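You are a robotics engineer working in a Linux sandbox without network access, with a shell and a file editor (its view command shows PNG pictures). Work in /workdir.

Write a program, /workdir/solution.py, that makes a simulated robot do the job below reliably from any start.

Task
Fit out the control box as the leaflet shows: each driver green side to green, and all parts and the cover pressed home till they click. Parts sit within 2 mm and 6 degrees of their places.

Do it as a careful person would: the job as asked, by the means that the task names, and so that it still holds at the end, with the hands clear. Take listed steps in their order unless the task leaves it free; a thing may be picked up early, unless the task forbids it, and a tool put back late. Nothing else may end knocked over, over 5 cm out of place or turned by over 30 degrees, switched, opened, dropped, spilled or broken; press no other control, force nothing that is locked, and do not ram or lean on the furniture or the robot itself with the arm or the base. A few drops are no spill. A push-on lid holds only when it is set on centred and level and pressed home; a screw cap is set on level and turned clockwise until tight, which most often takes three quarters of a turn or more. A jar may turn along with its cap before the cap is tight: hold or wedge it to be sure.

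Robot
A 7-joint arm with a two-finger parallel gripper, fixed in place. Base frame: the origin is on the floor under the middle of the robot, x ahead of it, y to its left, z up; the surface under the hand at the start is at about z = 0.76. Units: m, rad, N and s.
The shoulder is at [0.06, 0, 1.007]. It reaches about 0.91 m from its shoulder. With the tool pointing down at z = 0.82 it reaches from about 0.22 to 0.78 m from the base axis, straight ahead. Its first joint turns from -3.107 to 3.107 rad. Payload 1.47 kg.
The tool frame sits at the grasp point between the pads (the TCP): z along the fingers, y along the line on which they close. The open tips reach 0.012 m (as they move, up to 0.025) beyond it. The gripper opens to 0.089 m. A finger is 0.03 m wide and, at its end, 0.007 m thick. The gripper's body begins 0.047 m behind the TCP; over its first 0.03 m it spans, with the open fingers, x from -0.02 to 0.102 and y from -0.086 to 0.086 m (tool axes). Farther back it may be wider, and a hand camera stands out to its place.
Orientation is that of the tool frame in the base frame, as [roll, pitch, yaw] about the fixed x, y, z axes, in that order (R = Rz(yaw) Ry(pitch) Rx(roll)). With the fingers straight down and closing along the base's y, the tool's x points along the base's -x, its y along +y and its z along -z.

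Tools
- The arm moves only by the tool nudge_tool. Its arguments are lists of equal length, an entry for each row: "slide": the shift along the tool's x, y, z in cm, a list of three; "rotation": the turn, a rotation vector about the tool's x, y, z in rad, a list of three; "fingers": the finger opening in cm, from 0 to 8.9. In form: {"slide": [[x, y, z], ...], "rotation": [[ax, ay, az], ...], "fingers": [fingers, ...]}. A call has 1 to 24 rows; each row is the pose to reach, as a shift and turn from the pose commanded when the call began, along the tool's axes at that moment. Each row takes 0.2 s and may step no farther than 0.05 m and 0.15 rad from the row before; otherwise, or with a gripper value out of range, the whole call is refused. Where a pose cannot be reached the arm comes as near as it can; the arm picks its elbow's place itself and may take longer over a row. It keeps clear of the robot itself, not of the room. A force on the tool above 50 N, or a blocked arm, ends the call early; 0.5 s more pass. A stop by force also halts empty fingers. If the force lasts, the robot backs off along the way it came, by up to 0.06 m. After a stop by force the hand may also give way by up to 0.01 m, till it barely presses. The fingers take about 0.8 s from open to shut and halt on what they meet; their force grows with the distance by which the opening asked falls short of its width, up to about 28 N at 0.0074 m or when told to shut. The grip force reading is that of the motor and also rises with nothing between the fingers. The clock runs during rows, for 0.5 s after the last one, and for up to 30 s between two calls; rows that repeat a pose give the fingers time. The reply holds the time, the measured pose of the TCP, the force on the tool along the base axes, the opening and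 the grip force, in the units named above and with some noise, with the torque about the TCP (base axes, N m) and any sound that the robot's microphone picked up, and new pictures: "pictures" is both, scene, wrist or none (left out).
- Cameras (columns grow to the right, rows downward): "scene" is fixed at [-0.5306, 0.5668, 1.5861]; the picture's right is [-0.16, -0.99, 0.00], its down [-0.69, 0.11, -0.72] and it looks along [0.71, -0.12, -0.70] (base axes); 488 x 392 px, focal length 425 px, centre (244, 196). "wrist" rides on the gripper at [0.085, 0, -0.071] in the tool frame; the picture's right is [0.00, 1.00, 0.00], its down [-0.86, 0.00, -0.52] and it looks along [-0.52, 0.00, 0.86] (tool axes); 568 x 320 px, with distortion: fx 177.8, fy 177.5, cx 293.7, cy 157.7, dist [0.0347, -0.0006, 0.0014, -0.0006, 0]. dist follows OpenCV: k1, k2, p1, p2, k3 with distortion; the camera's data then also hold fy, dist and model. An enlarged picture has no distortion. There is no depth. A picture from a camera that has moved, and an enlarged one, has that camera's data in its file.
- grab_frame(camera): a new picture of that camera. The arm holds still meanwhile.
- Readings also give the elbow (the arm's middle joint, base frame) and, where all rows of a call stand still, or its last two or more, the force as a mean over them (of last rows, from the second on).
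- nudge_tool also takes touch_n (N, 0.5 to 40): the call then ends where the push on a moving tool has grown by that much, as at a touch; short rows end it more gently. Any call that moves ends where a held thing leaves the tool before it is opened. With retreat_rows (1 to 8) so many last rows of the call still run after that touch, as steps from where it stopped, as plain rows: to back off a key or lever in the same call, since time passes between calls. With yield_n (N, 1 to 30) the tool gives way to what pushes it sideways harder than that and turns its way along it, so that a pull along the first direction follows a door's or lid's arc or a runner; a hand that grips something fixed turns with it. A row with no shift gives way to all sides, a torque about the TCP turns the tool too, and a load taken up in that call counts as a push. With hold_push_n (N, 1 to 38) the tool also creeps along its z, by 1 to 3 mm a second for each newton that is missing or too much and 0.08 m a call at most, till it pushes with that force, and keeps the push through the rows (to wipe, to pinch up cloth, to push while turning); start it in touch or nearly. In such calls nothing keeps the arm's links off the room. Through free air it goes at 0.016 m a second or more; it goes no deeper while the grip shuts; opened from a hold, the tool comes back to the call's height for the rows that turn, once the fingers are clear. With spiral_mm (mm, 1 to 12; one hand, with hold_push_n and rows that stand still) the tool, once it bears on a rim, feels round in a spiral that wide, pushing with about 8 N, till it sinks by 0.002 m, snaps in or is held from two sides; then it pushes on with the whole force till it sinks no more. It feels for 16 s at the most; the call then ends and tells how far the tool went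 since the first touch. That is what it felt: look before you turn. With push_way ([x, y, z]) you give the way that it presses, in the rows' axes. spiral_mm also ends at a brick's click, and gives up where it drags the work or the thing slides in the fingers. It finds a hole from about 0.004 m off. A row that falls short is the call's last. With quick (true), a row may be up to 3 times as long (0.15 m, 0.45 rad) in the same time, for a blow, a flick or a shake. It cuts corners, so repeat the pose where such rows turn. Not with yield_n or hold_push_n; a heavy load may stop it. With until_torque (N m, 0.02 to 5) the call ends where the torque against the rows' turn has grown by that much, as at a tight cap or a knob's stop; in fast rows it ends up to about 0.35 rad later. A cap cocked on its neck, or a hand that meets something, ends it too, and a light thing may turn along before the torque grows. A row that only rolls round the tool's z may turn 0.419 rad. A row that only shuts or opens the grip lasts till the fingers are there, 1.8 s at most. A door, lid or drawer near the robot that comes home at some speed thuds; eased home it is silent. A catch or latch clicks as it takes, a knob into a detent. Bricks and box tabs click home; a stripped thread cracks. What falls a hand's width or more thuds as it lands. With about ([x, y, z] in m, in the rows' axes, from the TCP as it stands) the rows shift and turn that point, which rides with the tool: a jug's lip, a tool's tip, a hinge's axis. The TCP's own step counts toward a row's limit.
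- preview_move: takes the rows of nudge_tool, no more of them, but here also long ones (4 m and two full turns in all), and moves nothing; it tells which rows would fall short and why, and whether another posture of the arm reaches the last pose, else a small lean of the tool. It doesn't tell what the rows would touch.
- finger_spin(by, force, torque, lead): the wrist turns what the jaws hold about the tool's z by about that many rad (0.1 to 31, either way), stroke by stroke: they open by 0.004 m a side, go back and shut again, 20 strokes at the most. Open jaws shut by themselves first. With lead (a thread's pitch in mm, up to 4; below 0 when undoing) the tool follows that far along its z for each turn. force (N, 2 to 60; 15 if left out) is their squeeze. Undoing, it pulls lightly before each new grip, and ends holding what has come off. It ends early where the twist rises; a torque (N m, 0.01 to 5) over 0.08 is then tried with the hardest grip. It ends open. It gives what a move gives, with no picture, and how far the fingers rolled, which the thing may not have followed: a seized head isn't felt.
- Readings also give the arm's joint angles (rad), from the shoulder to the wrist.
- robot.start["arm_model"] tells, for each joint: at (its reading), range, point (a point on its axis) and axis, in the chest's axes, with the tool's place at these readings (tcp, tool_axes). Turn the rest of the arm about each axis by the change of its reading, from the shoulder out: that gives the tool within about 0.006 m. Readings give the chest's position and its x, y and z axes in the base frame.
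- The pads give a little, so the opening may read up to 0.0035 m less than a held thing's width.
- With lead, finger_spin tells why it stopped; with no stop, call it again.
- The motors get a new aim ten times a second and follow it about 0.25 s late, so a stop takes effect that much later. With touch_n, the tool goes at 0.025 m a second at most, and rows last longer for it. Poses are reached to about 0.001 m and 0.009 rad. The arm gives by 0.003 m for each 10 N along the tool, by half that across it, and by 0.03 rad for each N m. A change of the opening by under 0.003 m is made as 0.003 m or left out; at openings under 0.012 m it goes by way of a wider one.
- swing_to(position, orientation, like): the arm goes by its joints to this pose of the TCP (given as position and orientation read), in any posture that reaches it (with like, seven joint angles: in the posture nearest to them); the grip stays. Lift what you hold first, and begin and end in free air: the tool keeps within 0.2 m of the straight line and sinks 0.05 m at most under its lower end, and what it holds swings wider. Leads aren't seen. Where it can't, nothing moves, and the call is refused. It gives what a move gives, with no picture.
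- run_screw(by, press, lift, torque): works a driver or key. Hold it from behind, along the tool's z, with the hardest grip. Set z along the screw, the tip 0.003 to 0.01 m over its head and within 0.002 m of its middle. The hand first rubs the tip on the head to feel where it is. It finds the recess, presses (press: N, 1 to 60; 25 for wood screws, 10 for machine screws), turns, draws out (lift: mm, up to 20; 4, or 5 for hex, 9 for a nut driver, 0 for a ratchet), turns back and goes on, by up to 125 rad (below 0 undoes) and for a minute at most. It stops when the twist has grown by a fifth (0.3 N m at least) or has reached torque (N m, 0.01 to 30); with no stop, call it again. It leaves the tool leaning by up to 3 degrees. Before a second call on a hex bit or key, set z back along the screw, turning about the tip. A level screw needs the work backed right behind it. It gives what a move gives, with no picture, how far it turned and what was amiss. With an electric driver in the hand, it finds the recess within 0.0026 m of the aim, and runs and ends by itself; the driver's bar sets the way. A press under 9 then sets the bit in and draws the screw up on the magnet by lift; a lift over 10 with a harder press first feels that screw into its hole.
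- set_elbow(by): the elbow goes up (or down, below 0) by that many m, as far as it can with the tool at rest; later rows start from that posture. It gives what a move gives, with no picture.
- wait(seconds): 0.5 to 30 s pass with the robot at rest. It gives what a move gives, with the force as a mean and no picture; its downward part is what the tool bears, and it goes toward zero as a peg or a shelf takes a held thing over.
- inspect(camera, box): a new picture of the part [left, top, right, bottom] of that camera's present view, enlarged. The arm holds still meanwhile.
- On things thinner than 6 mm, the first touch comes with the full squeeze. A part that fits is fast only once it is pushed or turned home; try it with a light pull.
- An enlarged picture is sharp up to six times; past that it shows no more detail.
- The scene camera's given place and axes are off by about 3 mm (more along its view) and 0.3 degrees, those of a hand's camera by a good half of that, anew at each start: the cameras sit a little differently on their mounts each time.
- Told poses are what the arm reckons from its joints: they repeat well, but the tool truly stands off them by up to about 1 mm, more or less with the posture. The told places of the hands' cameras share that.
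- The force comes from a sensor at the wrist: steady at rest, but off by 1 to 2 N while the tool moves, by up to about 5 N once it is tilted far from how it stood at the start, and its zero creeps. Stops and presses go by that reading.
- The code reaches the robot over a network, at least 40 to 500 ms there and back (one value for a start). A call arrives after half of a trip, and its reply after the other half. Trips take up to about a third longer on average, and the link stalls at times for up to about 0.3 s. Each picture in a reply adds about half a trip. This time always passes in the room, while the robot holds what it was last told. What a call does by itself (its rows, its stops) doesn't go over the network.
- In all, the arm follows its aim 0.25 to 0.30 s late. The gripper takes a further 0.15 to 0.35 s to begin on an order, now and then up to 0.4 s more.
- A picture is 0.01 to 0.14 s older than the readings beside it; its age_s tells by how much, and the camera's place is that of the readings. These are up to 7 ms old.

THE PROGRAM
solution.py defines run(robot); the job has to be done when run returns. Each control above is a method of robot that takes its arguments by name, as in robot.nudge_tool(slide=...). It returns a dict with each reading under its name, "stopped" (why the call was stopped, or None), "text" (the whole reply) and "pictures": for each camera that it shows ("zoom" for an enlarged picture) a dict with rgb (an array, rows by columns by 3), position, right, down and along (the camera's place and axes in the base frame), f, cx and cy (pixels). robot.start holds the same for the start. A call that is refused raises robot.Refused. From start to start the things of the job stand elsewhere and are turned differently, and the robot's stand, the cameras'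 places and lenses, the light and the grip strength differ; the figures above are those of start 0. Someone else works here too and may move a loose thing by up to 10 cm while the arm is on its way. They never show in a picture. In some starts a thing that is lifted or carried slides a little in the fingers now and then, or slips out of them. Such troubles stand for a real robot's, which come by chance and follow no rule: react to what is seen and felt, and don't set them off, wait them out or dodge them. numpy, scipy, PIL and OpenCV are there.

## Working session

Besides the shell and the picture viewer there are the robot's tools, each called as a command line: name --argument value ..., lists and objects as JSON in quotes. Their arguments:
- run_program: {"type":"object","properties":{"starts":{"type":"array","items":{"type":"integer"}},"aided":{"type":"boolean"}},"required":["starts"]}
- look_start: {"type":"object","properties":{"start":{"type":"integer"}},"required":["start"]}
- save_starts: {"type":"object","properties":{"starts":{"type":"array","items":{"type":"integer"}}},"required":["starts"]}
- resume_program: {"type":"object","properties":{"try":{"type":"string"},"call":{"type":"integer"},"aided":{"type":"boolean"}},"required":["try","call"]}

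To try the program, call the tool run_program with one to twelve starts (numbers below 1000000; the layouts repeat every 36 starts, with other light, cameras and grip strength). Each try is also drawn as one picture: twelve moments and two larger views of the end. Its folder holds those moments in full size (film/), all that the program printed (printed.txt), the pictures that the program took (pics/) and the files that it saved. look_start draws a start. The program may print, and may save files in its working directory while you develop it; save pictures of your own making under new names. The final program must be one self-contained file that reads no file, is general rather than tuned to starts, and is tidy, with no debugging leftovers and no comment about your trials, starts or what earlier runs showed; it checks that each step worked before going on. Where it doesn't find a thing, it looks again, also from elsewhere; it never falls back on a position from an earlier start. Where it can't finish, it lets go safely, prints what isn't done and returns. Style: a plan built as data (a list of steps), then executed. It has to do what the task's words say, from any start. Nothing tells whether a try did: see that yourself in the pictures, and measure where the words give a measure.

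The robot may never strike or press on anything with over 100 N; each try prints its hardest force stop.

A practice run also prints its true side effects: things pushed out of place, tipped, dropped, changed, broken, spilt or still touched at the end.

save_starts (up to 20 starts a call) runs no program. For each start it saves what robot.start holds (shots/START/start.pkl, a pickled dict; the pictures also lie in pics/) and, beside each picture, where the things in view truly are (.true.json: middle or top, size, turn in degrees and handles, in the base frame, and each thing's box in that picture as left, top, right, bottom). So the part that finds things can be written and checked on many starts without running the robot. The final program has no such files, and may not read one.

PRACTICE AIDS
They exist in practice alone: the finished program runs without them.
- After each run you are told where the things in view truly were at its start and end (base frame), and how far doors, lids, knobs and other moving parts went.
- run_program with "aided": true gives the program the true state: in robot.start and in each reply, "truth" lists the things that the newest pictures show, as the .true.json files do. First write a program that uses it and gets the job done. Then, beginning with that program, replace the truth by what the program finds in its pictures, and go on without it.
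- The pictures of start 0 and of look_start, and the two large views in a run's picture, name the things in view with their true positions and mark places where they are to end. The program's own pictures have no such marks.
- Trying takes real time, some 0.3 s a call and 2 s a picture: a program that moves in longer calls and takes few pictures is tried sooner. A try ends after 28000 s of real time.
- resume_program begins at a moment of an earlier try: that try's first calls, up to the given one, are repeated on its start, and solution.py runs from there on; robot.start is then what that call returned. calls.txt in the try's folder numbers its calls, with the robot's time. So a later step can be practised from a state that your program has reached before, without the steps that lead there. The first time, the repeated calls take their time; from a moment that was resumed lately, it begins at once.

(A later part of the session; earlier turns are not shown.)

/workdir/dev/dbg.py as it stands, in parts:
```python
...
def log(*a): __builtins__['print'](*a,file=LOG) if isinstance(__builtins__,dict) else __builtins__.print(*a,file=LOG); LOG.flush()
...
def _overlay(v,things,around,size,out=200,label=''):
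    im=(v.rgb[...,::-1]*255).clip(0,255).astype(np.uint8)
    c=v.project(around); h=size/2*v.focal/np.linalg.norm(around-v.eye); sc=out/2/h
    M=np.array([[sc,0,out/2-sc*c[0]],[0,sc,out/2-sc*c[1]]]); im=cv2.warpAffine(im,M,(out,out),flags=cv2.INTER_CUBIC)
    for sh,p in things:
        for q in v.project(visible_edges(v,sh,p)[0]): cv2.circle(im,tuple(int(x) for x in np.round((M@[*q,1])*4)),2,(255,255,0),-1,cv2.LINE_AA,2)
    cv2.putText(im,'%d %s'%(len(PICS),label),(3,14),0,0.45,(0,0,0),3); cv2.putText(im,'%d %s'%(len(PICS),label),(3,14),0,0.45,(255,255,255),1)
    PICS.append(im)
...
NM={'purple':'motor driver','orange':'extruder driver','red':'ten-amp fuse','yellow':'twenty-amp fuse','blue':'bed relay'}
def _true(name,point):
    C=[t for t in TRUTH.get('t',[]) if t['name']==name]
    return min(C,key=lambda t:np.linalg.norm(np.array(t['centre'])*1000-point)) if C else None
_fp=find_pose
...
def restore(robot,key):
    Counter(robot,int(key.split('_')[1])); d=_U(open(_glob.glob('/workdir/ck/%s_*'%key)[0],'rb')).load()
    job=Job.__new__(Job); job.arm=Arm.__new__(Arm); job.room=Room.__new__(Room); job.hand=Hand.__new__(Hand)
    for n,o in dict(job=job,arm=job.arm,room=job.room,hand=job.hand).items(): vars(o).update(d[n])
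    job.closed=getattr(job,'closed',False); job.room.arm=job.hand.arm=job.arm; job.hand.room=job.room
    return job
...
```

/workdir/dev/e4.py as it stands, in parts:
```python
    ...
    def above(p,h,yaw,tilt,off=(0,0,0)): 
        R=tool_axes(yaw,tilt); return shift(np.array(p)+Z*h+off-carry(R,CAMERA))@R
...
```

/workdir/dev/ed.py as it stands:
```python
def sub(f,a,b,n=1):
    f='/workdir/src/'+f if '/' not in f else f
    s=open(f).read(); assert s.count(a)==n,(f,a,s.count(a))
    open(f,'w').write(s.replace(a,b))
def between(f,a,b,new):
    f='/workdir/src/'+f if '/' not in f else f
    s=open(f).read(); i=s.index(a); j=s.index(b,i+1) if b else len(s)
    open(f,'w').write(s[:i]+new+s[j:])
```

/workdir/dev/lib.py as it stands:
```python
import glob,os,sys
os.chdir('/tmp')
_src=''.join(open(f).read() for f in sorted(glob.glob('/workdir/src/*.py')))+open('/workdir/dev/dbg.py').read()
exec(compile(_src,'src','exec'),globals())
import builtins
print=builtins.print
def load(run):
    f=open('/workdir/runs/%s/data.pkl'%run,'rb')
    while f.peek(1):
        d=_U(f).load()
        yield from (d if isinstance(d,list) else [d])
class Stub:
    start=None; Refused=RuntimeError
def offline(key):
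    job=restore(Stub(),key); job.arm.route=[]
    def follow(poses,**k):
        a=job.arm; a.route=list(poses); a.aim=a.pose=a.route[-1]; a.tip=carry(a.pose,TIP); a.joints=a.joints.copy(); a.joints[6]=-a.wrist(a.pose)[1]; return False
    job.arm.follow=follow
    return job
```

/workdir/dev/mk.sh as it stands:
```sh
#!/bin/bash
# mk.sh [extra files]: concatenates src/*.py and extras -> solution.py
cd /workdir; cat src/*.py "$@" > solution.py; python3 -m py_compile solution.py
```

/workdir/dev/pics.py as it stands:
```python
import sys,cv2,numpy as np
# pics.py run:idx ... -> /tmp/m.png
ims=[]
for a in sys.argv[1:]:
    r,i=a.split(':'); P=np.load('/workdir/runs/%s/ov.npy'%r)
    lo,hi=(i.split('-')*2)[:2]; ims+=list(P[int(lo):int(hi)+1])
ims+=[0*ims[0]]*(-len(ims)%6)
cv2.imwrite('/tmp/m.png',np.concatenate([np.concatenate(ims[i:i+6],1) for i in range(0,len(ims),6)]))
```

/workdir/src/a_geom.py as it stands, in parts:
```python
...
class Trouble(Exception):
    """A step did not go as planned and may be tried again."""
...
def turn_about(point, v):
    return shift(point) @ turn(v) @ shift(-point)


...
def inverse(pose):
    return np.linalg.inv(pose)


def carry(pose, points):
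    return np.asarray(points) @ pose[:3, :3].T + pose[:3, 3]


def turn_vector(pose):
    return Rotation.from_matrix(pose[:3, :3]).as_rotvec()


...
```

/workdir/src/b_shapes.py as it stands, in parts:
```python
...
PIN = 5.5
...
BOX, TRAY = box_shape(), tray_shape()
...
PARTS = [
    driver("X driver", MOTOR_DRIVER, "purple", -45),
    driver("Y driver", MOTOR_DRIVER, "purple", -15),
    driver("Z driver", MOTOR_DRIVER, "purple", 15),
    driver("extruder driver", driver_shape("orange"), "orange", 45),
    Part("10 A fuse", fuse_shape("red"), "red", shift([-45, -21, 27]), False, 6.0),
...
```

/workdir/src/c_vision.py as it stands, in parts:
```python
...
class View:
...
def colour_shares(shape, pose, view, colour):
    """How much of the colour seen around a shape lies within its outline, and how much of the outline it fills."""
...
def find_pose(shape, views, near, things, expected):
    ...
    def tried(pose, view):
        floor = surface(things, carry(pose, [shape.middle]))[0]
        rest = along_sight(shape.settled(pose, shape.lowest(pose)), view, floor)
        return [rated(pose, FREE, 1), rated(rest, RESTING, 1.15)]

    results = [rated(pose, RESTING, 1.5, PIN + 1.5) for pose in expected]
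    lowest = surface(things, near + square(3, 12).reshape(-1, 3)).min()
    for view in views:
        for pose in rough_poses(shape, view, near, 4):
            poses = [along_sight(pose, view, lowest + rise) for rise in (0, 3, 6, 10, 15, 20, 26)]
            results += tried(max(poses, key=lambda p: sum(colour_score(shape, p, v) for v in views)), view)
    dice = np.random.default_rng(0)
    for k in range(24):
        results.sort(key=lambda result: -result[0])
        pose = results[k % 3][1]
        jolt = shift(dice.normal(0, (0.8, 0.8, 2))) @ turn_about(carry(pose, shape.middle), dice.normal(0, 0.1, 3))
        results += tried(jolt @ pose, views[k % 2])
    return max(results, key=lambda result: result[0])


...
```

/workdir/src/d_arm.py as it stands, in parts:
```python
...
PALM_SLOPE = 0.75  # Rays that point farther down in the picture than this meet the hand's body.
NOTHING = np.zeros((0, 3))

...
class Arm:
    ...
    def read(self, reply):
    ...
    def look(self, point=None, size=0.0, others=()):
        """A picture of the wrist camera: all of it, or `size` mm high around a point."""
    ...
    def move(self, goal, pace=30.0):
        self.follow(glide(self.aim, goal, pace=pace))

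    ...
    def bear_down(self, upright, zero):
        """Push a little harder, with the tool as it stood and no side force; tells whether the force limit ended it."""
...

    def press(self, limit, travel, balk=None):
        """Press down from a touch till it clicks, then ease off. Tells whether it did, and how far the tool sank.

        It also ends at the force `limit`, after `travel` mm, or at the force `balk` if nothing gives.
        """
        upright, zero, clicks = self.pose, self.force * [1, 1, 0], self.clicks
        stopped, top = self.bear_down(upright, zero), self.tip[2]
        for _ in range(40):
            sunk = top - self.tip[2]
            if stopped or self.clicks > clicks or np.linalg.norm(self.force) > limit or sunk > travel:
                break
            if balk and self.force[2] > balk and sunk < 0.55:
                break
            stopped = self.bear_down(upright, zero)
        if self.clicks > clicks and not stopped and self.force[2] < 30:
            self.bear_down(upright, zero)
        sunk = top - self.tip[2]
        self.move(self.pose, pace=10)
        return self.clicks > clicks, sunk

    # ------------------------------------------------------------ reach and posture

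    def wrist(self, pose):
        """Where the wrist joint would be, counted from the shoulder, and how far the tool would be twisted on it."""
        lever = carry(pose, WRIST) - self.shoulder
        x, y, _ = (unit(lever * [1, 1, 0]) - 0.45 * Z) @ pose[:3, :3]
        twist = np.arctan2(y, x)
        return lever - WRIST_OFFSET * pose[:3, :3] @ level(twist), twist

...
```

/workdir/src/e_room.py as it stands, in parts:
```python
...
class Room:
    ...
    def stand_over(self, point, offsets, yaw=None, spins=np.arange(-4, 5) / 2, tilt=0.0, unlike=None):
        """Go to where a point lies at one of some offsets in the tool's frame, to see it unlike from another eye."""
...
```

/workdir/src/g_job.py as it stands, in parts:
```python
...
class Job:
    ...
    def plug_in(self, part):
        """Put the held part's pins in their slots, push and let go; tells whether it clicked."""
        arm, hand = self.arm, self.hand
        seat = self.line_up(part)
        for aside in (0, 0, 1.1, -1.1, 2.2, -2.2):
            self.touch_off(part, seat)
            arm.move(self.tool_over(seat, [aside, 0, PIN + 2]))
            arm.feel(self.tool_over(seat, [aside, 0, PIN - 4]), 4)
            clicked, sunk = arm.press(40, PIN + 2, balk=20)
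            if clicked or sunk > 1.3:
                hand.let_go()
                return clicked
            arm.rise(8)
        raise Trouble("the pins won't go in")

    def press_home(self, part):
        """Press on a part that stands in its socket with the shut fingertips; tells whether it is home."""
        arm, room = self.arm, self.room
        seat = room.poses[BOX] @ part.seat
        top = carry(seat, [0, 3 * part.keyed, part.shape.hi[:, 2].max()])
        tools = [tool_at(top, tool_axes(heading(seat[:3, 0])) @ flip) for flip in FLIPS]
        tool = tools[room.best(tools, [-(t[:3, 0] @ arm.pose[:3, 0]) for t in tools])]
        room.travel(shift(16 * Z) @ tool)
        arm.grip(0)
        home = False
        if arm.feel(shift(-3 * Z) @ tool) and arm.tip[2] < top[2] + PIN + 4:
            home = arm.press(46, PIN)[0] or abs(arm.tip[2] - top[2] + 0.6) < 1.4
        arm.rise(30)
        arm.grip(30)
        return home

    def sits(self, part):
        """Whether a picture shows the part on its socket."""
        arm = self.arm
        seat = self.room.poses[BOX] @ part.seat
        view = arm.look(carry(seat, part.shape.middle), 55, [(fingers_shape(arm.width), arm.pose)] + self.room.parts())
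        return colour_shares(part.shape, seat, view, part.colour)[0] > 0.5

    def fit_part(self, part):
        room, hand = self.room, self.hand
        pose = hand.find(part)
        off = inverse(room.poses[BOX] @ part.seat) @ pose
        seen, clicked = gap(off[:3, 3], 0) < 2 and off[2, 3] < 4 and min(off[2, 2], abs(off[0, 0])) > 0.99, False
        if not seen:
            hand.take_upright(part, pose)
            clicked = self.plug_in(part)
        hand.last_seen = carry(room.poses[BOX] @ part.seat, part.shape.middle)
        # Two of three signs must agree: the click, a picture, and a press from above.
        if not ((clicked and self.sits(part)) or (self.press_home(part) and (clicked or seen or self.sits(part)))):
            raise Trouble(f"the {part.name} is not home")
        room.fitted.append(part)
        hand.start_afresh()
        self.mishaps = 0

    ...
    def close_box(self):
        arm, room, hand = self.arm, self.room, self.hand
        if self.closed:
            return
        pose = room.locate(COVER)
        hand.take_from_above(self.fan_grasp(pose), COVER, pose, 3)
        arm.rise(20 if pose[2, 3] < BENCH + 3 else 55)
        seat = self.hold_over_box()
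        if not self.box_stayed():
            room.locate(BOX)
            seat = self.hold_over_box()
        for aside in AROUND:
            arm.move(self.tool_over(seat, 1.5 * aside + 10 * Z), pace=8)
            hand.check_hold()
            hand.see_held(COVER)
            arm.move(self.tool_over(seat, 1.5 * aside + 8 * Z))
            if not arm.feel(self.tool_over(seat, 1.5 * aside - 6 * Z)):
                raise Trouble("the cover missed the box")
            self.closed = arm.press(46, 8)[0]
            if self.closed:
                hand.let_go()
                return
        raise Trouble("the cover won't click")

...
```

```bash
cd /workdir; grep "press\|sits\|>> fit\|STOP" runs/039_start42/log.txt | cut -c1-220; bash dev/brief.sh 039 | grep -v "^[A-Za-z0-9 ]*\[t=" | cut -c1-150
```

```text
>> fit the X driver [t=32 call 23]
     STOP stopped in row 13: the held thing left the tool; the commanded pose is [] tip [ 471. -406.  807.] F [0.  0.1 0.1] w 0.0
   press (True, np.float64(5.4)) z0 795.8 1.4@2 2.3@6 2.8@8 3.4@11 4.8@14 6.6@13 6.8@18 side 3
   sits True share 0.86 sup 0.31 [-0. -1.  0.] pic 9
>> fit the Y driver [t=334 call 174]
   press (True, np.float64(5.2)) z0 794.6 0.5@5 1.1@7 1.8@10 2.5@12 3.0@15 5.7@14 5.7@19 side 4
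   sits True share 0.87 sup 0.32 [-1. -0. -0.] pic 16
>> fit the Z driver [t=486 call 252]
     STOP stopped in row 11: the held thing left the tool; the commanded pose is [] tip [ 528. -333.  810.] F [ 0.4 -0.5  0.1] w 0.0
   press (False, np.float64(5.4)) z0 795.1 0.8@3 1.9@5 2.3@7 2.8@10 3.3@13 3.5@18 6.1@16 6.1@20 6.1@24 6.2@28 6.2@31 6.2@36 6.2@39 6.2@41 side 3
   press (True, np.float64(0.2)) z0 806.0 0.2@3 0.3@6 0.4@10 side 1
   sits True share 0.70 sup 0.14 [-0.  1.  1.] pic 26
>> fit the extruder driver [t=789 call 402]
   press (True, np.float64(4.5)) z0 793.7 0.9@4 1.2@6 1.4@10 2.5@13 2.5@16 5.4@16 5.4@19 side 2
   sits True share 0.85 sup 0.34 [-1. -0.  0.] pic 34
>> fit the 10 A fuse [t=974 call 489]
   press (True, np.float64(6.0)) z0 796.9 0.5@5 1.0@8 1.4@11 1.6@14 2.3@18 3.5@19 6.4@18 6.5@21 side 5
   sits True share 0.94 sup 0.25 [-0. -1. -1.] pic 40
>> fit the 20 A fuse [t=1088 call 551]
     STOP stopped in row 6: the held thing left the tool; the commanded pose is  [] tip [496. 105. 836.] F [ 0.3 -0.4  0.3] w 0.0
   press (False, np.float64(7.4)) z0 795.5 -0.0@4 0.1@9 0.1@11 0.8@15 0.8@19 1.1@22 1.2@24 4.2@24 5.7@24 7.3@27 7.3@31 7.3@36 7.3@40 7.4@41 side 4
     STOP stopped in row 3: the force on the tool passed its limit at 50 N (the  [] tip [480.  98. 788.] F [-0.42 -2.36 15.72] w 0.0
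   press (False, np.float64(17.2)) z0 805.3 0.1@4 0.2@9 0.3@12 0.4@17 17.3@16 side 2
     STOP stopped in row 14: the held thing left the tool; the commanded pose is [] tip [ 480. -168.  839.] F [0.4 0.1 0. ] w 0.0
   press (True, np.float64(5.0)) z0 796.6 0.5@5 1.0@8 1.7@11 1.9@13 5.4@12 5.5@16 side 4
   sits True share 0.94 sup 0.32 [-0.  0. -1.] pic 54
>> fit the bed relay [t=1426 call 751]
     STOP stopped in row 13: the held thing left the tool; the commanded pose is [] tip [ 529. -222.  850.] F [ 0.1 -0.2  0.3] w 0.0
   press (True, np.float64(6.2)) z0 800.8 1.3@4 2.2@6 2.7@10 3.1@13 3.3@14 4.6@19 4.8@21 5.0@24 7.4@24 7.5@28 side 2
   sits True share 0.96 sup 0.46 [-2.  0.  0.] pic 62
     STOP stopped in row 4: the held thing left the tool; the commanded pose is  [] tip [ 493. -154.  822.] F [-0.01 -0.13  0.54] w 28.299999999999997
   press (True, np.float64(1.7)) z0 822.5 0.3@2 1.1@7 1.2@10 1.3@14 1.4@17 2.0@20 2.0@23 side 5
#### 039_start40
    stage [ 614. -420.  760.] head 0.45 edge [540.   0. 760.] cover [ 711. -290.  760.] box [708. -84. 760.] mount [ 0.6  0.3 -2.2]
    STOP stopped in row 7: the held thing left the tool; the commanded pose is  [] tip [ 613. -422.  790.] F [ 0.2 -1.3 -0.1] w 0.0
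    >>   stopped in row 7: the held thing left the tool [t=130 call 58]
    STOP stopped in row 15: the held thing left the tool; the commanded pose is [] tip [ 664. -121.  826.] F [-0.5 -0.9 -0.1] w 0.0
    >>   stopped in row 15: the held thing left the tool [t=399 call 174]
    examine [ 664. -120.  768.] 0.00   pic 10
    STOP stopped in row 6: the held thing left the tool; the commanded pose is  [] tip [ 619. -418.  788.] F [-0.3 -0.8 -0.5] w 0.0
    >>   stopped in row 6: the held thing left the tool [t=817 call 356]
    >>   the fingers don't hold it as they should [t=967 call 414]
    early touch 13.8 [-0.8 -1.   0. ]
    put_aside
    examine [ 624. -420.  768.] 0.36 [ 625. -424.  777.] tilt 180 head 0 err 1.6,180 WRONG pic 29
    >>   the fingers don't hold it as they should [t=1069 call 454]
    early touch 14.4 [-0.5 -0.5  0.5]
    put_aside
    ...
    early touch 7.7 [-0.3 -1.1  0.2]
    >> END cpu 174 rss 398 [(-1, -1), (-1, -1), (-1, -1)] [t=2208 call 955]
#### 039_start42
    stage [ 482. -420.  760.] head 0.30 edge [396.   0. 760.] cover [ 497. -153.  760.] box [512. 115. 760.] mount [ 1.2  0.  -2.4]
    UNTANGLE [-1.4  -0.41  1.62  2.21  0.51  0.97  0.61] -> [ 0.3   0.1   0.01  1.4   0.    1.64 -0.  ]
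    grasp 8.8 tip [527. 360. 775.] z [-0.29  0.07 -0.96] cam -0.2 open 30/20 cov 0.42 strain 0.0 risk 0.0 4.0
    >>   something is in the way [t=61 call 38]
    stage [ 482. -420.  760.] head 0.30 edge [396.   0. 760.] cover [ 497. -156.  760.] box [513. 115. 760.] mount [ 1.3 -0.1 -2.5]
    examine [528. 360. 772.] 0.35 [534. 358. 774.] tilt 102 head 165 err 1.2,0 pic 1
    SHOVE [534. 358. 774.] -> [494. 369. 775.] z [ 0.08  0.28 -0.96]
    MOVED antistatic holder [542. 290. 766.] -> [539. 292. 766.] call 82
    STOP stopped in row 13: the held thing left the tool; the commanded pose is [] tip [ 471. -406.  807.] F [0.  0.1 0.1] w 0.0
    >>   stopped in row 13: the held thing left the tool [t=182 call 95]
    ...
    examine [454. 236. 768.] 0.33 [456. 250. 768.] tilt 102 head -71 err 1.9,0 pic 10
    STOP stopped in row 11: the held thing left the tool; the commanded pose is [] tip [ 528. -333.  810.] F [ 0.4 -0.5  0.1] w 0.0
    >>   stopped in row 11: the held thing left the tool [t=608 call 305]
    press (False, np.float64(5.4)) z0 795.1 0.8@3 1.9@5 2.3@7 2.8@10 3.3@13 3.5@18 6.1@16 6.1@20 6.1@24 6.2@28 6.2@31 6.2@36 6.2@39 6.2@41 side 3
    examine [436. 322. 768.] 0.26 [434. 314. 768.] tilt 102 head 114 err 0.6,0 pic 27
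    examine [436. 322. 768.] 0.23 [439. 318. 776.] tilt 97 head 112 err 10.7,-5 pic 28
    STOP stopped in row 6: the held thing left the tool; the commanded pose is  [] tip [496. 105. 836.] F [ 0.3 -0.4  0.3] w 0.0
    >>   stopped in row 6: the held thing left the tool [t=1170 call 589]
    examine [483. 109. 768.] 0.00   pic 42
    examine [548.  89. 786.] 0.44 [547.  91. 783.] tilt 4 head -13 err 3.7,-176 WRONG pic 43
    held 0.13 d [-0.4  0.   0.1] [0.1 2.6 0.1] tilt 2.4/176 err [ 1.  0. -2.] pic 44
    held 0.13 d [ 0.1 -0.  -0.1] [0.1 0.7 0.1] tilt 1.0/177 err [ 2.  0. -2.] pic 45
    held 0.13 d [ 0.  -0.1 -0. ] [0.1 0.8 0.1] tilt 1.1/177 err [ 1. -1. -1.] pic 46
    press (False, np.float64(7.4)) z0 795.5 -0.0@4 0.1@9 0.1@11 0.8@15 0.8@19 1.1@22 1.2@24 4.2@24 5.7@24 7.3@27 7.3@31 7.3@36 7.3@40 7.4@41 side 4
    early touch 8.8 [ 0.2 -0.2  0.2]
    ...
    examine [642. 278. 768.] 0.35 [634. 266. 767.] tilt 92 head 65 err 1.7,2 pic 55
    STOP stopped in row 13: the held thing left the tool; the commanded pose is [] tip [ 529. -222.  850.] F [ 0.1 -0.2  0.3] w 0.0
    >>   stopped in row 13: the held thing left the tool [t=1514 call 788]
    STOP stopped in row 4: the held thing left the tool; the commanded pose is  [] tip [ 493. -154.  822.] F [-0.01 -0.13  0.54] w 28.299999999999997
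    >>   stopped in row 4: the held thing left the tool [t=1664 call 867]
    held 0.16 d [-0.  -0.2  0.6] [-0.3  0.8  0.4]  pic 65
    held 0.17 d [0.1 0.2 0.1] [-0.  -0.   0.1]  pic 66
    early touch 9.1 [ 0.1 -0.5 -1.2]
    >> END cpu 151 rss 406 [(-1, -1), (-1, -1), (-1, -1)] [t=1720 call 901]
#### 039_start43
    stage [ 530. -440.  760.] head 0.30 edge [444.   0. 760.] cover [ 536. -275.  760.] box [539. -37. 760.] mount [1.  0.9 0.2]
    STOP stopped in row 20: the held thing left the tool; the commanded pose is [] tip [ 569. -144.  824.] F [ 0.3 -0.6  0.6] w 0.0
    >>   stopped in row 20: the held thing left the tool [t=317 call 155]
    STOP stopped in row 3: the force on the tool passed its limit at 50 N (the  ['heard: snap'] tip [519. -58. 788.] F [-4.09 -1.8  41.29] w 20.400000
    examine [488. 144. 768.] 0.06 [495. 139. 775.] tilt 91 head -151 err 109.6,-11 pic 24
    >>   the fingers don't hold it as they should [t=766 call 378]
    STOP stopped in row 11: the held thing left the tool; the commanded pose is [] tip [ 568. -208.  840.] F [ 0.6 -0.3  0.4] w 0.0
    >>   stopped in row 11: the held thing left the tool [t=774 call 382]
    examine [ 567. -208.  768.] 0.00   pic 28
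    press (False, np.float64(0.0)) z0 796.4 -0.0@5 -0.2@10 -0.2@13 0.0@15 0.0@19 0.0@23 side 1
    press (False, np.float64(-0.1)) z0 796.2 -0.0@4 0.0@9 -0.1@11 -0.1@16 -0.1@20 -0.1@23 side 2
    >>   the pins missed the socket [t=1066 call 543]
    early touch 7.6 [ 0.9 -0.4  1.5]
    put_aside
    held 0.16 d [ 0.1 -0.  -0. ] [-0.  -0.2  0. ] tilt 0.3/1 err [ 0.  0. -0.] pic 47
    press (False, np.float64(0.2)) z0 796.6 0.0@5 0.0@9 -0.1@12 0.0@16 0.0@19 0.2@22 side 1
    press (False, np.float64(0.0)) z0 796.5 -0.0@4 -0.0@9 0.0@12 -0.1@16 -0.1@19 0.0@23 side 2
    press (False, np.float64(-0.1)) z0 796.4 0.0@5 0.0@9 -0.1@12 -0.1@16 -0.1@19 -0.1@23 side 1
    STOP stopped in row 3: the held thing left the tool; the commanded pose is  [] tip [484. 144. 774.] F [ 0.5  -0.88  1.04] w 0.0
    >>   stopped in row 3: the held thing left the tool [t=1278 call 675]
    STOP stopped in row 9: the held thing left the tool; the commanded pose is  [] tip [ 569. -189.  853.] F [ 0.3 -0.5  1.4] w 5.2
    SHORT 155 0.93 q [-0.07  0.35 -0.32  1.87  0.14  0.94  0.7 ] twist -0.79 tip [ 569. -189.  853.] call 816
    >>   stopped in row 9: the held thing left the tool [t=1546 call 816]
    early touch 7.9 [ 0.  -1.1  1.9]
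    >> END cpu 138 rss 404 [(-1, -1), (-1, -1), (-1, -1)] [t=1600 call 848]
#### 039_start45
    stage [ 578. -460.  760.] head 0.30 edge [492.   0. 760.] cover [ 661. -341.  760.] box [659. -97. 760.] mount [-0.8  0.9  0.2]
    press (False, np.float64(-0.0)) z0 794.0 0.0@3 -0.0@6 -0.0@9 -0.0@12 -0.0@15 -0.0@18 -0.0@20 side 2
    press (False, np.float64(0.1)) z0 794.0 0.0@3 -0.1@7 -0.1@10 -0.0@13 -0.0@16 -0.0@18 0.1@21 side 2
    STOP stopped in row 13: the held thing left the tool; the commanded pose is [] tip [ 617. -222.  831.] F [-0.2  0.3 -0.4] w 0.0
    >>   stopped in row 13: the held thing left the tool [t=253 call 148]
    examine [ 617. -221.  768.] 0.00   pic 11
    early touch 7.8 [ 0.1  0.4 -0.2]
    examine [ 574. -462.  768.] 0.34 [ 578. -460.  771.] tilt 120 head -163 err 0.7,1 pic 13
    STOP stopped in row 20: the held thing left the tool; the commanded pose is [] tip [ 587. -458.  788.] F [-0.2  1.5 -0.6] w 0.0
    >>   stopped in row 20: the held thing left the tool [t=344 call 195]
    STOP stopped in row 7: the held thing left the tool; the commanded pose is  [] tip [ 637. -358.  838.] F [ 0.1 -0.5 -0.9] w 0.0
    >>   stopped in row 7: the held thing left the tool [t=471 call 253]
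    SHOVE [738. 214. 768.] -> [735. 207. 768.] z [ 0.17  0.66 -0.73]
    grasp 6.5 tip [734. 207. 761.] z [ 0.  0. -1.] cam -0.4 open 30/20 cov 0.84 strain 1.3 risk 0.0 5.1
    STOP stopped in row 18: the held thing left the tool; the commanded pose is [] tip [ 645. -157.  829.] F [ 0.7 -0.6 -1. ] w 0.0
    >>   stopped in row 18: the held thing left the tool [t=1070 call 548]
    SHOVE [ 626. -179.  762.] -> [ 612. -175.  761.] z [-0.08 -0.28 -0.96]
    SHOVE [ 613. -177.  761.] -> [ 599. -173.  761.] z [ 0. -0. -1.]
    SHOVE [ 600. -173.  761.] -> [ 586. -169.  761.] z [-0.  0. -1.]
    SHOVE [ 586. -169.  762.] -> [ 572. -165.  763.] z [ 0.  0. -1.]
    sits True share 0.61 sup 0.14 [-1. -0. -0.] pic 56
    held 0.57 d [-1.4 -0.1 -2. ] [-0.  -4.6 -0. ] tilt 4.4/0 err [-1. -2. -2.] pic 59
    early touch 7.3 [ 1.2 -0.6 -0.6]
    >> END cpu 145 rss 401 [(-1, -1), (-1, -1), (-1, -1)] [t=1590 call 826]
#### 039_start47
    stage [ 530. -420.  760.] head 0.30 edge [444.   0. 760.] cover [ 582. -101.  760.] box [585.  58. 760.] mount [ 0.2  2.2 -4. ]
    press (False, np.float64(0.1)) z0 796.4 0.0@5 0.0@8 0.0@12 0.0@14 0.0@19 0.1@21 side 2
    >>   the fingers don't hold it as they should [t=484 call 257]
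    early touch 11.4 [ 0.2 -0.2  0.6]
    put_aside
    examine [ 539. -419.  768.] 0.38 [ 538. -424.  777.] tilt 162 head -3 err 1.2,162 WRONG pic 20
    >>   the fingers don't hold it as they should [t=730 call 375]
    STOP stopped in row 11: the held thing left the tool; the commanded pose is [] tip [ 575. -390.  809.] F [0.3 0.1 0. ] w 0.0
    >>   stopped in row 11: the held thing left the tool [t=746 call 381]
    SHOVE [537. 267. 767.] -> [550. 274. 767.] z [-0. -0. -1.]
    held 0.16 d [-0.3 -0.1 -0. ] [-0.1  1.1  0.1] tilt 1.1/1 err [-1.  0. -1.] pic 54
    STOP stopped in row 7: the held thing left the tool; the commanded pose is  [] tip [580. -77. 848.] F [-0.2  0.6 -1.1] w 5.5
    SHORT 138 0.88 q [ 0.01  0.29 -0.17  1.96  0.07  0.89  0.73] twist -0.78 tip [580. -77. 848.] call 708
    >>   stopped in row 7: the held thing left the tool [t=1388 call 708]
    held 0.22 d [-1.6 -0.1 -0.5] [-0.   2.   0.1]  pic 59
    early touch 7.4 [-0.6  0.8 -0.3]
    >> END cpu 126 rss 405 [(-1, -1), (-1, -1), (-1, -1)] [t=1444 call 741]
#### 039_start48
    stage [ 530. -440.  760.] head 0.30 edge [444.   0. 760.] cover [ 590. -292.  760.] box [608. -52. 760.] mount [-0.6  1.7  0.5]
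    >>   the fingers don't hold it as they should [t=223 call 112]
    examine [507. 133. 767.] 0.00   pic 7
    examine [638.  48. 768.] 0.33 [647.  53. 771.] tilt 115 head -148 err 1.8,2 pic 22
    press (False, np.float64(4.4)) z0 792.8 0.3@4 0.8@7 1.3@10 1.6@13 1.7@16 2.0@19 2.9@22 4.0@25 4.6@26 4.7@29 4.8@34 4.7@37 4.7@41 side 2
    held 0.44 d [-0.7  0.  -0.8] [ 0.1 -4.2  0. ] tilt 4.2/2 err [-0.  3. -1.] pic 44
    early touch 9.5 [-0.5  0.8 -1.2]
    >> END cpu 92 rss 396 [(-1, -1), (-1, -1), (-1, -1)] [t=1170 call 589]
```

```bash
cd /workdir && cat > /tmp/t.py <<'E'
exec(open('/workdir/dev/lib.py').read())
import collections
for run in sorted(glob.glob('/workdir/runs/03[079]*')):
    run=run.split('/')[-1]; S=collections.defaultdict(set)
    for d in load(run):
        if isinstance(d,dict) and d['kind']=='pose':
            for t in d['truth']:
                if t['name'] in NM.values() and t['centre'][2]>0.788 and t['tilt']<30: S[t['name'][:8],round(t['centre'][0]*50),round(t['centre'][1]*50)].add((int(t['centre'][2]*1000+.5),int(t['tilt'])))
    print(run,[(k[0],sorted(v)) for k,v in S.items()])
print(t)
E
python3 /tmp/t.py; awk '/fit the Z driver/,/fit the extruder/' runs/039_start42/log.txt | tail -14 | cut -c1-200
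```

```text
  examine [ 492. -421.  772.] 0.43 [ 494. -421.  765.] tilt 0 head 19 err 1.1,0 pic 22
   grasp 0.4 tip [ 494. -421.  766.] z [ 0. -0. -1.] cam -2.8 open 30/20 cov 0.74 strain 0.3 risk 0.0 0.0
   gripped w 20.3 held [ 0.3 -0.  25.1]
   weight 0.23
   held 0.47 d [ 0.3  0.3 -0.3] [-0.1  1.5  0.3] tilt 1.6/1 err [ 1.  0. -0.] pic 23
   box True 0.43 d [-0.2 -0.1 -0.1] [-0.  -0.   0.3]
   box True 0.41 d [ 0.   0.1 -0.1] [-0.  0. -0.]
   held 0.44 d [-0.   0.1 -0.4] [0.2 2.3 0. ] tilt 2.1/1 err [ 2.  0. -1.] pic 24
   held 0.42 d [ 0.2 -0.  -0.2] [0.  0.2 0. ] tilt 0.4/3 err [ 2. -0. -1.] pic 25
   rim d [-0.3  0.1 -0. ]
   press (False, np.float64(5.4)) z0 795.1 0.8@3 1.9@5 2.3@7 2.8@10 3.3@13 3.5@18 6.1@16 6.1@20 6.1@24 6.2@28 6.2@31 6.2@36 6.2@39 6.2@41 side 3
   press (True, np.float64(0.2)) z0 806.0 0.2@3 0.3@6 0.4@10 side 1
   sits True share 0.70 sup 0.14 [-0.  1.  1.] pic 26
>> fit the extruder driver [t=789 call 402]Traceback (most recent call last):
  File "/tmp/t.py", line 5, in <module>
    for d in load(run):
             ~~~~^^^^^
  File "<string>", line 8, in load
FileNotFoundError: [Errno 2] No such file or directory: '/workdir/runs/030_start12/data.pkl'
```

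```bash
cd /workdir && sed -i "s#glob.glob('/workdir/runs/03\[079\]\*')#glob.glob('/workdir/runs/03[79]*')#" /tmp/t.py && python3 /tmp/t.py | cut -c1-420; python3 dev/pics.py 039_start42:26 039_start42:43-48 039_start40:26-31 039_start47:16-20
```

```text
037_start0 [('motor dr', [(793, 1), (793, 2)]), ('motor dr', [(793, 2), (793, 3)]), ('motor dr', [(792, 0), (792, 1)]), ('extruder', [(792, 1)]), ('ten-amp ', [(790, 0), (790, 1)])]
037_start38 [('motor dr', [(792, 1)]), ('motor dr', [(793, 1), (793, 2)]), ('motor dr', [(793, 3)]), ('extruder', [(793, 1)]), ('ten-amp ', [(791, 0), (791, 1)]), ('twenty-a', [(790, 0)])]
037_start39 [('motor dr', [(792, 0)]), ('motor dr', [(793, 2), (793, 3), (793, 4)]), ('motor dr', [(793, 2), (793, 3)]), ('extruder', [(792, 0)]), ('ten-amp ', [(790, 0), (790, 1)]), ('twenty-a', [(790, 1)])]
037_start41 [('motor dr', [(793, 2)]), ('motor dr', [(792, 1)]), ('motor dr', [(793, 1)]), ('extruder', [(792, 1)]), ('ten-amp ', [(790, 0), (790, 1)]), ('twenty-a', [(790, 1)])]
037_start46 [('motor dr', [(794, 2), (794, 3)]), ('motor dr', [(792, 1)]), ('motor dr', [(793, 2)]), ('extruder', [(793, 0), (793, 1)]), ('ten-amp ', [(790, 0), (790, 1)]), ('twenty-a', [(790, 1)])]
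037_start54 [('motor dr', [(793, 2), (793, 3)]), ('motor dr', [(793, 1)]), ('motor dr', [(792, 1)]), ('extruder', [(792, 1)]), ('ten-amp ', [(790, 0)]), ('twenty-a', [(790, 1)])]
039_start40 [('motor dr', [(793, 1), (793, 2)]), ('motor dr', [(793, 2), (793, 3)]), ('motor dr', [(793, 1), (793, 2)]), ('extruder', [(792, 2), (793, 2)]), ('ten-amp ', [(790, 0)]), ('twenty-a', [(790, 0)])]
039_start42 [('motor dr', [(793, 1), (793, 2)]), ('motor dr', [(793, 2), (793, 3)]), ('motor dr', [(794, 2)]), ('extruder', [(794, 1), (794, 2)]), ('ten-amp ', [(790, 0), (790, 1)]), ('twenty-a', [(790, 1)])]
039_start43 [('motor dr', [(792, 0)]), ('motor dr', [(793, 2)]), ('motor dr', [(793, 1)]), ('extruder', [(792, 0)]), ('ten-amp ', [(791, 0), (791, 1)]), ('twenty-a', [(790, 0)])]
039_start45 [('motor dr', [(793, 2), (793, 3)]), ('motor dr', [(793, 3), (793, 4)]), ('motor dr', [(792, 1)]), ('extruder', [(793, 1)]), ('ten-amp ', [(790, 0), (790, 1)]), ('twenty-a', [(790, 1)])]
039_start47 [('motor dr', [(793, 2), (793, 3)]), ('motor dr', [(792, 0)]), ('motor dr', [(793, 3), (793, 4)]), ('extruder', [(792, 1)]), ('ten-amp ', [(790, 0), (790, 1)]), ('twenty-a', [(790, 1)])]
039_start48 [('motor dr', [(793, 2), (793, 3)]), ('motor dr', [(793, 2), (793, 3)]), ('motor dr', [(792, 0)]), ('extruder', [(792, 1)]), ('twenty-a', [(790, 0)])]
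{'name': 'wire reel', 'centre': [0.865, -0.5, 0.774], 'size': [0.052, 0.052, 0.028], 'yaw': -50.0, 'tilt': 0, 'foot_top_z': [0.76, 0.788]}
```

View /tmp/m.png

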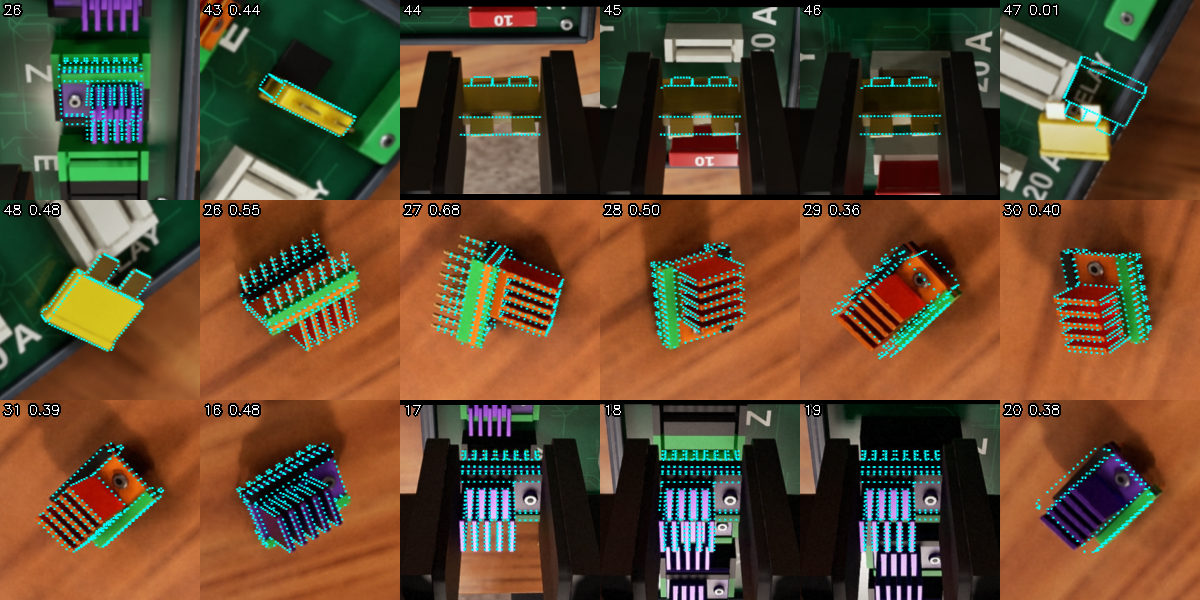

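```bash
cd /workdir && K=$(grep -A1 "fit the 10 A" runs/039_start42/log.txt | grep ck | awk '{print $3}'); echo $K; cat > dev/x1.py <<E
def run(robot):
    job=restore(robot,'$K'); room,arm=job.room,job.arm
    def show():
        room.stand_over(carry(room.poses[BOX],BOX.middle),[(45,0,150)])
        for _ in range(3):
            arm.look()
            log([(t['name'][:5],t['centre'],t['tilt'],t['yaw']) for t in TRUTH['t'] if 'r driver' in t['name']])
    show()
    for part in PARTS[:4]:
        log(part.name,job.press_home(part))
    show()
E
bash dev/mk.sh dev/dbg.py dev/x1.py
```

```text
05810_489
```

resume_program --try "039_start42" --call 489 --aided true

```text
start 42: the program ran to its end; ended at 1108 s after 93 calls; force stops 0; side effects: none; picture: runs/040_start42/film.png
truly, at the start (base frame, m): control box middle [0.512, 0.115, 0.774], turned -16.0 degrees; motor driver middle [0.528, 0.36, 0.772], turned 165.0 degrees; motor driver middle [0.456, 0.243, 0.767], turned -71.0 degrees; motor driver middle [0.643, 0.179, 0.767], turned -8.0 degrees; extruder driver middle [0.431, 0.319, 0.767], turned 112.0 degrees; ten-amp fuse middle [0.599, 0.029, 0.762], turned 56.0 degrees; twenty-amp fuse middle [0.514, 0.01, 0.762], turned -169.0 degrees; bed relay middle [0.638, 0.275, 0.768], turned -115.0 degrees; fan cover middle [0.492, -0.154, 0.789], turned 80.0 degrees; test cradle clamp middle [0.75, 0.057, 0.847], turned to 105.0 degrees (shut 0.0, open 105.0); flux brush middle [0.665, 0.09, 0.769], turned -90.0 degrees
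truly, at the end (base frame, m): control box middle [0.511, 0.115, 0.774], turned -16.0 degrees; motor driver middle [0.475, 0.152, 0.792], turned -16.0 degrees; motor driver middle [0.504, 0.143, 0.792], turned -16.0 degrees; motor driver middle [0.533, 0.135, 0.792], turned -16.0 degrees; extruder driver middle [0.561, 0.127, 0.792], turned -16.0 degrees; ten-amp fuse middle [0.599, 0.029, 0.762], turned 56.0 degrees; twenty-amp fuse middle [0.514, 0.01, 0.762], turned -169.0 degrees; bed relay middle [0.638, 0.275, 0.768], turned -115.0 degrees; fan cover middle [0.492, -0.154, 0.789], turned 80.0 degrees; flux brush middle [0.665, 0.09, 0.769], turned -90.0 degrees; antistatic holder middle [0.539, 0.292, 0.766], turned -89.0 degrees; lithium cell middle [0.698, 0.169, 0.769], turned -85.0 degrees; test cradle clamp middle [0.75, 0.057, 0.847], turned to 105.0 degrees (shut 0.0, open 105.0); lithium cell middle [0.761, 0.159, 0.769], turned -85.0 degrees; driver board middle [0.705, 0.29, 0.764], turned -82.0 degrees; test cradle middle [0.755, -0.01, 0.776], turned -90.0 degrees
truly, parts that move: test cradle clamp turns from 0 (shut) to 105 (open) degrees: 105 at the start, 105 to 105 on the way, 105 at the end; soldering station power switch turns from -12 (shut) to 12 (open) degrees: -12 at the start, -12 to -12 on the way, -12 at the end; soldering station heat dial turns from 0 (shut) to 180 (open) degrees: 0 at the start, 0 to 0 on the way, 0 at the end; heat gun trigger slides from 0 (shut) to 8 (open) mm: -0 at the start, -0 to -0 on the way, -0 at the end
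```

```bash
cd /workdir && cut -c1-260 runs/040_start42/log.txt
```

```text
[('motor', [0.475, 0.151, 0.793], 2, -16.0), ('motor', [0.504, 0.143, 0.793], 3, -16.0), ('motor', [0.533, 0.136, 0.794], 2, -16.0), ('extru', [0.561, 0.127, 0.794], 1, -16.0)]
[('motor', [0.475, 0.151, 0.793], 2, -16.0), ('motor', [0.504, 0.143, 0.793], 3, -16.0), ('motor', [0.533, 0.136, 0.794], 2, -16.0), ('extru', [0.561, 0.127, 0.794], 1, -16.0)]
[('motor', [0.475, 0.151, 0.793], 2, -16.0), ('motor', [0.504, 0.143, 0.793], 3, -16.0), ('motor', [0.533, 0.136, 0.794], 2, -16.0), ('extru', [0.561, 0.127, 0.794], 1, -16.0)]
   press (False, np.float64(1.8)) z0 805.2 0.0@4 0.7@9 1.4@11 1.6@15 1.6@18 1.6@22 1.7@27 1.7@29 1.7@35 1.8@38 1.8@40 1.8@43 1.8@45 1.8@47 side 2
X driver True
   press (False, np.float64(1.3)) z0 804.9 0.1@5 0.4@8 1.0@11 1.1@15 1.1@18 1.2@23 1.2@26 1.3@30 1.3@34 1.3@38 1.4@41 1.4@42 1.4@44 1.4@47 side 2
Y driver True
   press (False, np.float64(2.0)) z0 805.6 0.1@4 0.3@8 0.7@11 1.4@13 1.6@17 1.7@20 1.7@24 1.8@28 1.8@30 1.8@35 1.9@38 1.9@41 1.9@43 1.9@44 1.9@46 2.1@46 side 2
Z driver True
   press (False, np.float64(2.2)) z0 805.8 0.1@3 0.3@8 0.9@10 1.5@13 1.8@16 1.8@19 1.9@23 1.9@27 2.0@30 2.0@34 2.0@37 2.3@41 2.3@42 2.3@44 2.3@45 2.3@46 side 2
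extruder driver True
[('motor', [0.475, 0.152, 0.792], 0, -16.0), ('motor', [0.504, 0.143, 0.792], 0, -16.0), ('motor', [0.533, 0.135, 0.792], 0, -16.0), ('extru', [0.561, 0.127, 0.792], 0, -16.0)]
[('motor', [0.475, 0.152, 0.792], 0, -16.0), ('motor', [0.504, 0.143, 0.792], 0, -16.0), ('motor', [0.533, 0.135, 0.792], 0, -16.0), ('extru', [0.561, 0.127, 0.792], 0, -16.0)]
[('motor', [0.475, 0.152, 0.792], 0, -16.0), ('motor', [0.504, 0.143, 0.792], 0, -16.0), ('motor', [0.533, 0.135, 0.792], 0, -16.0), ('extru', [0.561, 0.127, 0.792], 0, -16.0)]
```

```bash
cd /workdir && cat > /tmp/e.py <<'E'
exec(open('/workdir/dev/ed.py').read())
between('d_arm.py','    def press(','    # ------------------------------------------------------------ reach','''    def press(self, limit, travel, firm=FIRM, balk=LIMIT):
        """Press down from a touch, then ease off. Tells whether it clicked, and how far the tool sank.

        It ends at the force `limit`, or `firm` after a click, or `balk` if nothing gives, or after `travel` mm.
        """
        upright, zero, clicks = self.pose, self.force * [1, 1, 0], self.clicks
        stopped, top = self.bear_down(upright, zero), self.tip[2]
        for _ in range(40):
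            sunk = top - self.tip[2]
            most = min(limit, firm if self.clicks > clicks else balk if sunk < 0.55 else limit)
            if stopped or np.linalg.norm(self.force) > most or sunk > travel:
                break
            stopped = self.bear_down(upright, zero)
        sunk = top - self.tip[2]
        self.move(self.pose, pace=10)
        return self.clicks > clicks, sunk

''')
sub('d_arm.py','''NOTHING = ''','''FIRM, LIMIT = 34.0, 46.0  # The force that seats what has clicked, and the most that is used to make it click.
NOTHING = ''')
sub('g_job.py','arm.press(40, PIN + 2, balk=20)','arm.press(40, PIN + 2, firm=0, balk=20)')
sub('g_job.py','arm.press(46, 8)','arm.press(LIMIT, 8)')
sub('g_job.py','def press_home(self, part):','def press_home(self, part, force):')
sub('g_job.py','arm.press(46, PIN)[0]','arm.press(force, PIN)[0]')
sub('g_job.py','''        # Two of three signs must agree: the click, a picture, and a press from above.
        if not ((clicked and self.sits(part)) or (self.press_home(part) and (clicked or seen or self.sits(part)))):
            raise Trouble(f"the {part.name} is not home")
''','''        # A part clicks before it is quite down, so each one is pressed from above. Two of three signs must agree.
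        if sum((clicked or seen, self.press_home(part, FIRM if clicked else LIMIT), self.sits(part))) < 2:
            room.stale = True
            raise Trouble(f"the {part.name} is not home")
''')
E
python3 /tmp/e.py; cat dev/reg.py
```

```text
# reg.py run...: re-run find_pose on stored looks; compare with stored result
exec(open('/workdir/dev/lib.py').read())
names={id(p.shape):p for p in PARTS}
col=sys.argv[1]
for run in sys.argv[2:]:
    out=[]; GAIN[0]=.74 if run=='029_start15' else 1
    for d in load(run):
        if d['kind']!='pose': continue
        part=names[id(d['shape'])]
        if col!='all' and part.colour!=col: continue
        def rate(r):
            TRUTH['t']=d['truth']; mid=carry(r[1],part.shape.middle); t=_true(NM[part.colour],mid)
            e=np.linalg.norm(mid-np.array(t['centre'])*1000) if t else 999
            return r[0]*(0.4+0.6*max(colour_shares(part.shape,r[1],v,part.colour)[0] for v in d['views'])),e
        ex=d['expected']; ex=[] if ex is None else [ex] if isinstance(ex,np.ndarray) else ex
        box=[t for t in d['things'] if t[0] is BOX][0]; seat=box[1]@part.seat
        if gap(d['near'],seat[:3,3])<20:
            ex=[shift(r*Z)@seat for r in (0,2.7,PIN)]
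            for v in d['views']: v.others=list(v.others)+[box]
        r=_fp(d['shape'],d['views'],d['near'],d['things'],ex)
        out.append('%.2f/%.0f'%rate(r))
    print(run,' '.join(out))
```

```bash
cd /workdir && cat > dev/reg.py <<'E'
# reg.py tag part/2 [only-file]: re-run find_pose (no hints) on stored looks of real parts
exec(open('/workdir/dev/lib.py').read())
import time
names={id(p.shape):p for p in PARTS}
tag,half=sys.argv[1],int(sys.argv[2]); only=set(open(sys.argv[3]).read().split()) if len(sys.argv)>3 else None
out=open('/tmp/reg_%s_%d.txt'%(tag,half),'w'); n=0
for r in sorted(glob.glob('/workdir/runs/*/data.pkl')):
    run=r.split('/')[-2]
    if run<'031' or (only and not any(o.startswith(run+'/') for o in only)): continue
    for i,d in enumerate(load(run)):
        if d['kind']!='pose' or (only and '%s/%d'%(run,i) not in only): continue
        part=names[id(d['shape'])]; TRUTH['t']=d['truth']; t=_true(NM[part.colour],d['near'])
        if not t or np.linalg.norm(np.array(t['centre'])*1000-d['near'])>22: continue
        n+=1
        if n%2!=half: continue
        t0=time.process_time(); s,pose=_fp(d['shape'],d['views'],d['near'],d['things'],[])
        sh,fi=np.max([colour_shares(part.shape,pose,v,part.colour) for v in d['views']],0)
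        e=np.linalg.norm(carry(pose,part.shape.middle)-np.array(t['centre'])*1000); dt=np.degrees(np.arccos(np.clip(pose[2,2],-1,1)))-t['tilt']
        dr=np.degrees(np.linalg.norm(turn_vector(inverse(pose)@d['result'][1])))
        print('%s/%d %s %.2f %.1f %.0f %d %.0f %.1f'%(run,i,part.colour,s*(.4+.6*sh)*min(sh*fi/part.solid,1),e,dt,t['tilt'],dr,time.process_time()-t0),file=out,flush=True)
E
cat > dev/regsum.py <<'E'
import sys,glob,numpy as np
R=[l.split() for f in glob.glob('/tmp/reg_%s_*.txt'%sys.argv[1]) for l in open(f)]
bad=[r for r in R if float(r[3])>4 or abs(float(r[4]))>8 or float(r[2])<.28]
print(len(R),'bad',len(bad),'cpu %.1f'%np.mean([float(r[7]) for r in R]))
for r in sorted(bad): print(' '.join(r))
open('/tmp/bad_%s.txt'%sys.argv[1],'w').write(' '.join(r[0] for r in bad))
E
export OMP_NUM_THREADS=1 OPENBLAS_NUM_THREADS=1; (python3 dev/reg.py a 0 & python3 dev/reg.py a 1; wait); python3 dev/regsum.py a
```

```text
404 bad 12 cpu 2.6
031_start18/2 purple 0.33 4.7 17 95 0 2.0
037_start41/10 purple 0.27 0.7 0 0 0 3.1
037_start41/11 orange 0.27 0.4 0 102 0 3.7
037_start41/7 purple 0.27 0.3 0 0 0 2.9
037_start54/0 purple 0.31 2.7 10 80 0 3.1
039_start40/26 orange 0.36 1.6 180 0 0 2.7
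039_start42/24 orange 0.26 0.6 0 102 0 3.5
039_start42/25 orange 0.23 10.7 -5 102 0 3.1
039_start42/38 yellow 0.44 3.7 -176 180 0 1.6
039_start42/42 yellow 0.01 10.8 -17 103 0 2.0
039_start45/12 purple 0.27 1.0 0 119 4 2.8
039_start47/18 purple 0.38 1.2 162 0 0 2.6
```

```bash
cd /workdir && cat > /tmp/e.py <<'E'
exec(open('/workdir/dev/ed.py').read())
sub('c_vision.py','''    dice = np.random.default_rng(0)
''','''    best = max(results, key=lambda result: result[0])[1]
    for axis, view in product((X, Y, Z), views):
        results += tried(best @ turn_about(shape.middle, np.pi * axis), view)
    dice = np.random.default_rng(0)
''')
E
python3 /tmp/e.py; export OMP_NUM_THREADS=1 OPENBLAS_NUM_THREADS=1; (python3 dev/reg.py b 0 /tmp/bad_a.txt & python3 dev/reg.py b 1 /tmp/bad_a.txt; wait); sort /tmp/reg_b_*.txt
cat > dev/show.py <<'E'
# show.py run/i ...: both views with the pose found now
exec(open('/workdir/dev/lib.py').read())
for a in sys.argv[1:]:
    run,i=a.split('/'); d=list(load(run))[int(i)]
    s,pose=_fp(d['shape'],d['views'],d['near'],d['things'],[])
    for v in d['views']: _overlay(v,[(d['shape'],pose)],carry(pose,d['shape'].middle),48,out=300,label='%s %.2f'%(a[4:],s))
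PICS+=[0*PICS[0]]*(-len(PICS)%4)
cv2.imwrite('/tmp/m.png',np.concatenate([np.concatenate(PICS[i:i+4],1) for i in range(0,len(PICS),4)]))
E
python3 dev/show.py 039_start40/26 039_start47/18 039_start42/38 039_start42/25 039_start42/42 039_start42/24
```

```text
031_start18/2 purple 0.33 4.7 17 95 0 3.1
037_start41/10 purple 0.27 0.7 0 0 0 3.3
037_start41/11 orange 0.27 0.4 0 102 0 4.3
037_start41/7 purple 0.27 0.3 0 0 0 3.4
037_start54/0 purple 0.31 2.7 10 80 0 3.5
039_start40/26 orange 0.36 1.6 180 0 0 3.3
039_start42/24 orange 0.26 0.6 0 102 0 4.3
039_start42/25 orange 0.23 10.7 -5 102 0 3.8
039_start42/38 yellow 0.44 3.8 -178 180 3 2.1
039_start42/42 yellow 0.01 10.8 -17 103 0 2.5
039_start45/12 purple 0.27 1.0 0 119 4 3.3
039_start47/18 purple 0.38 1.2 162 0 0 3.2
```

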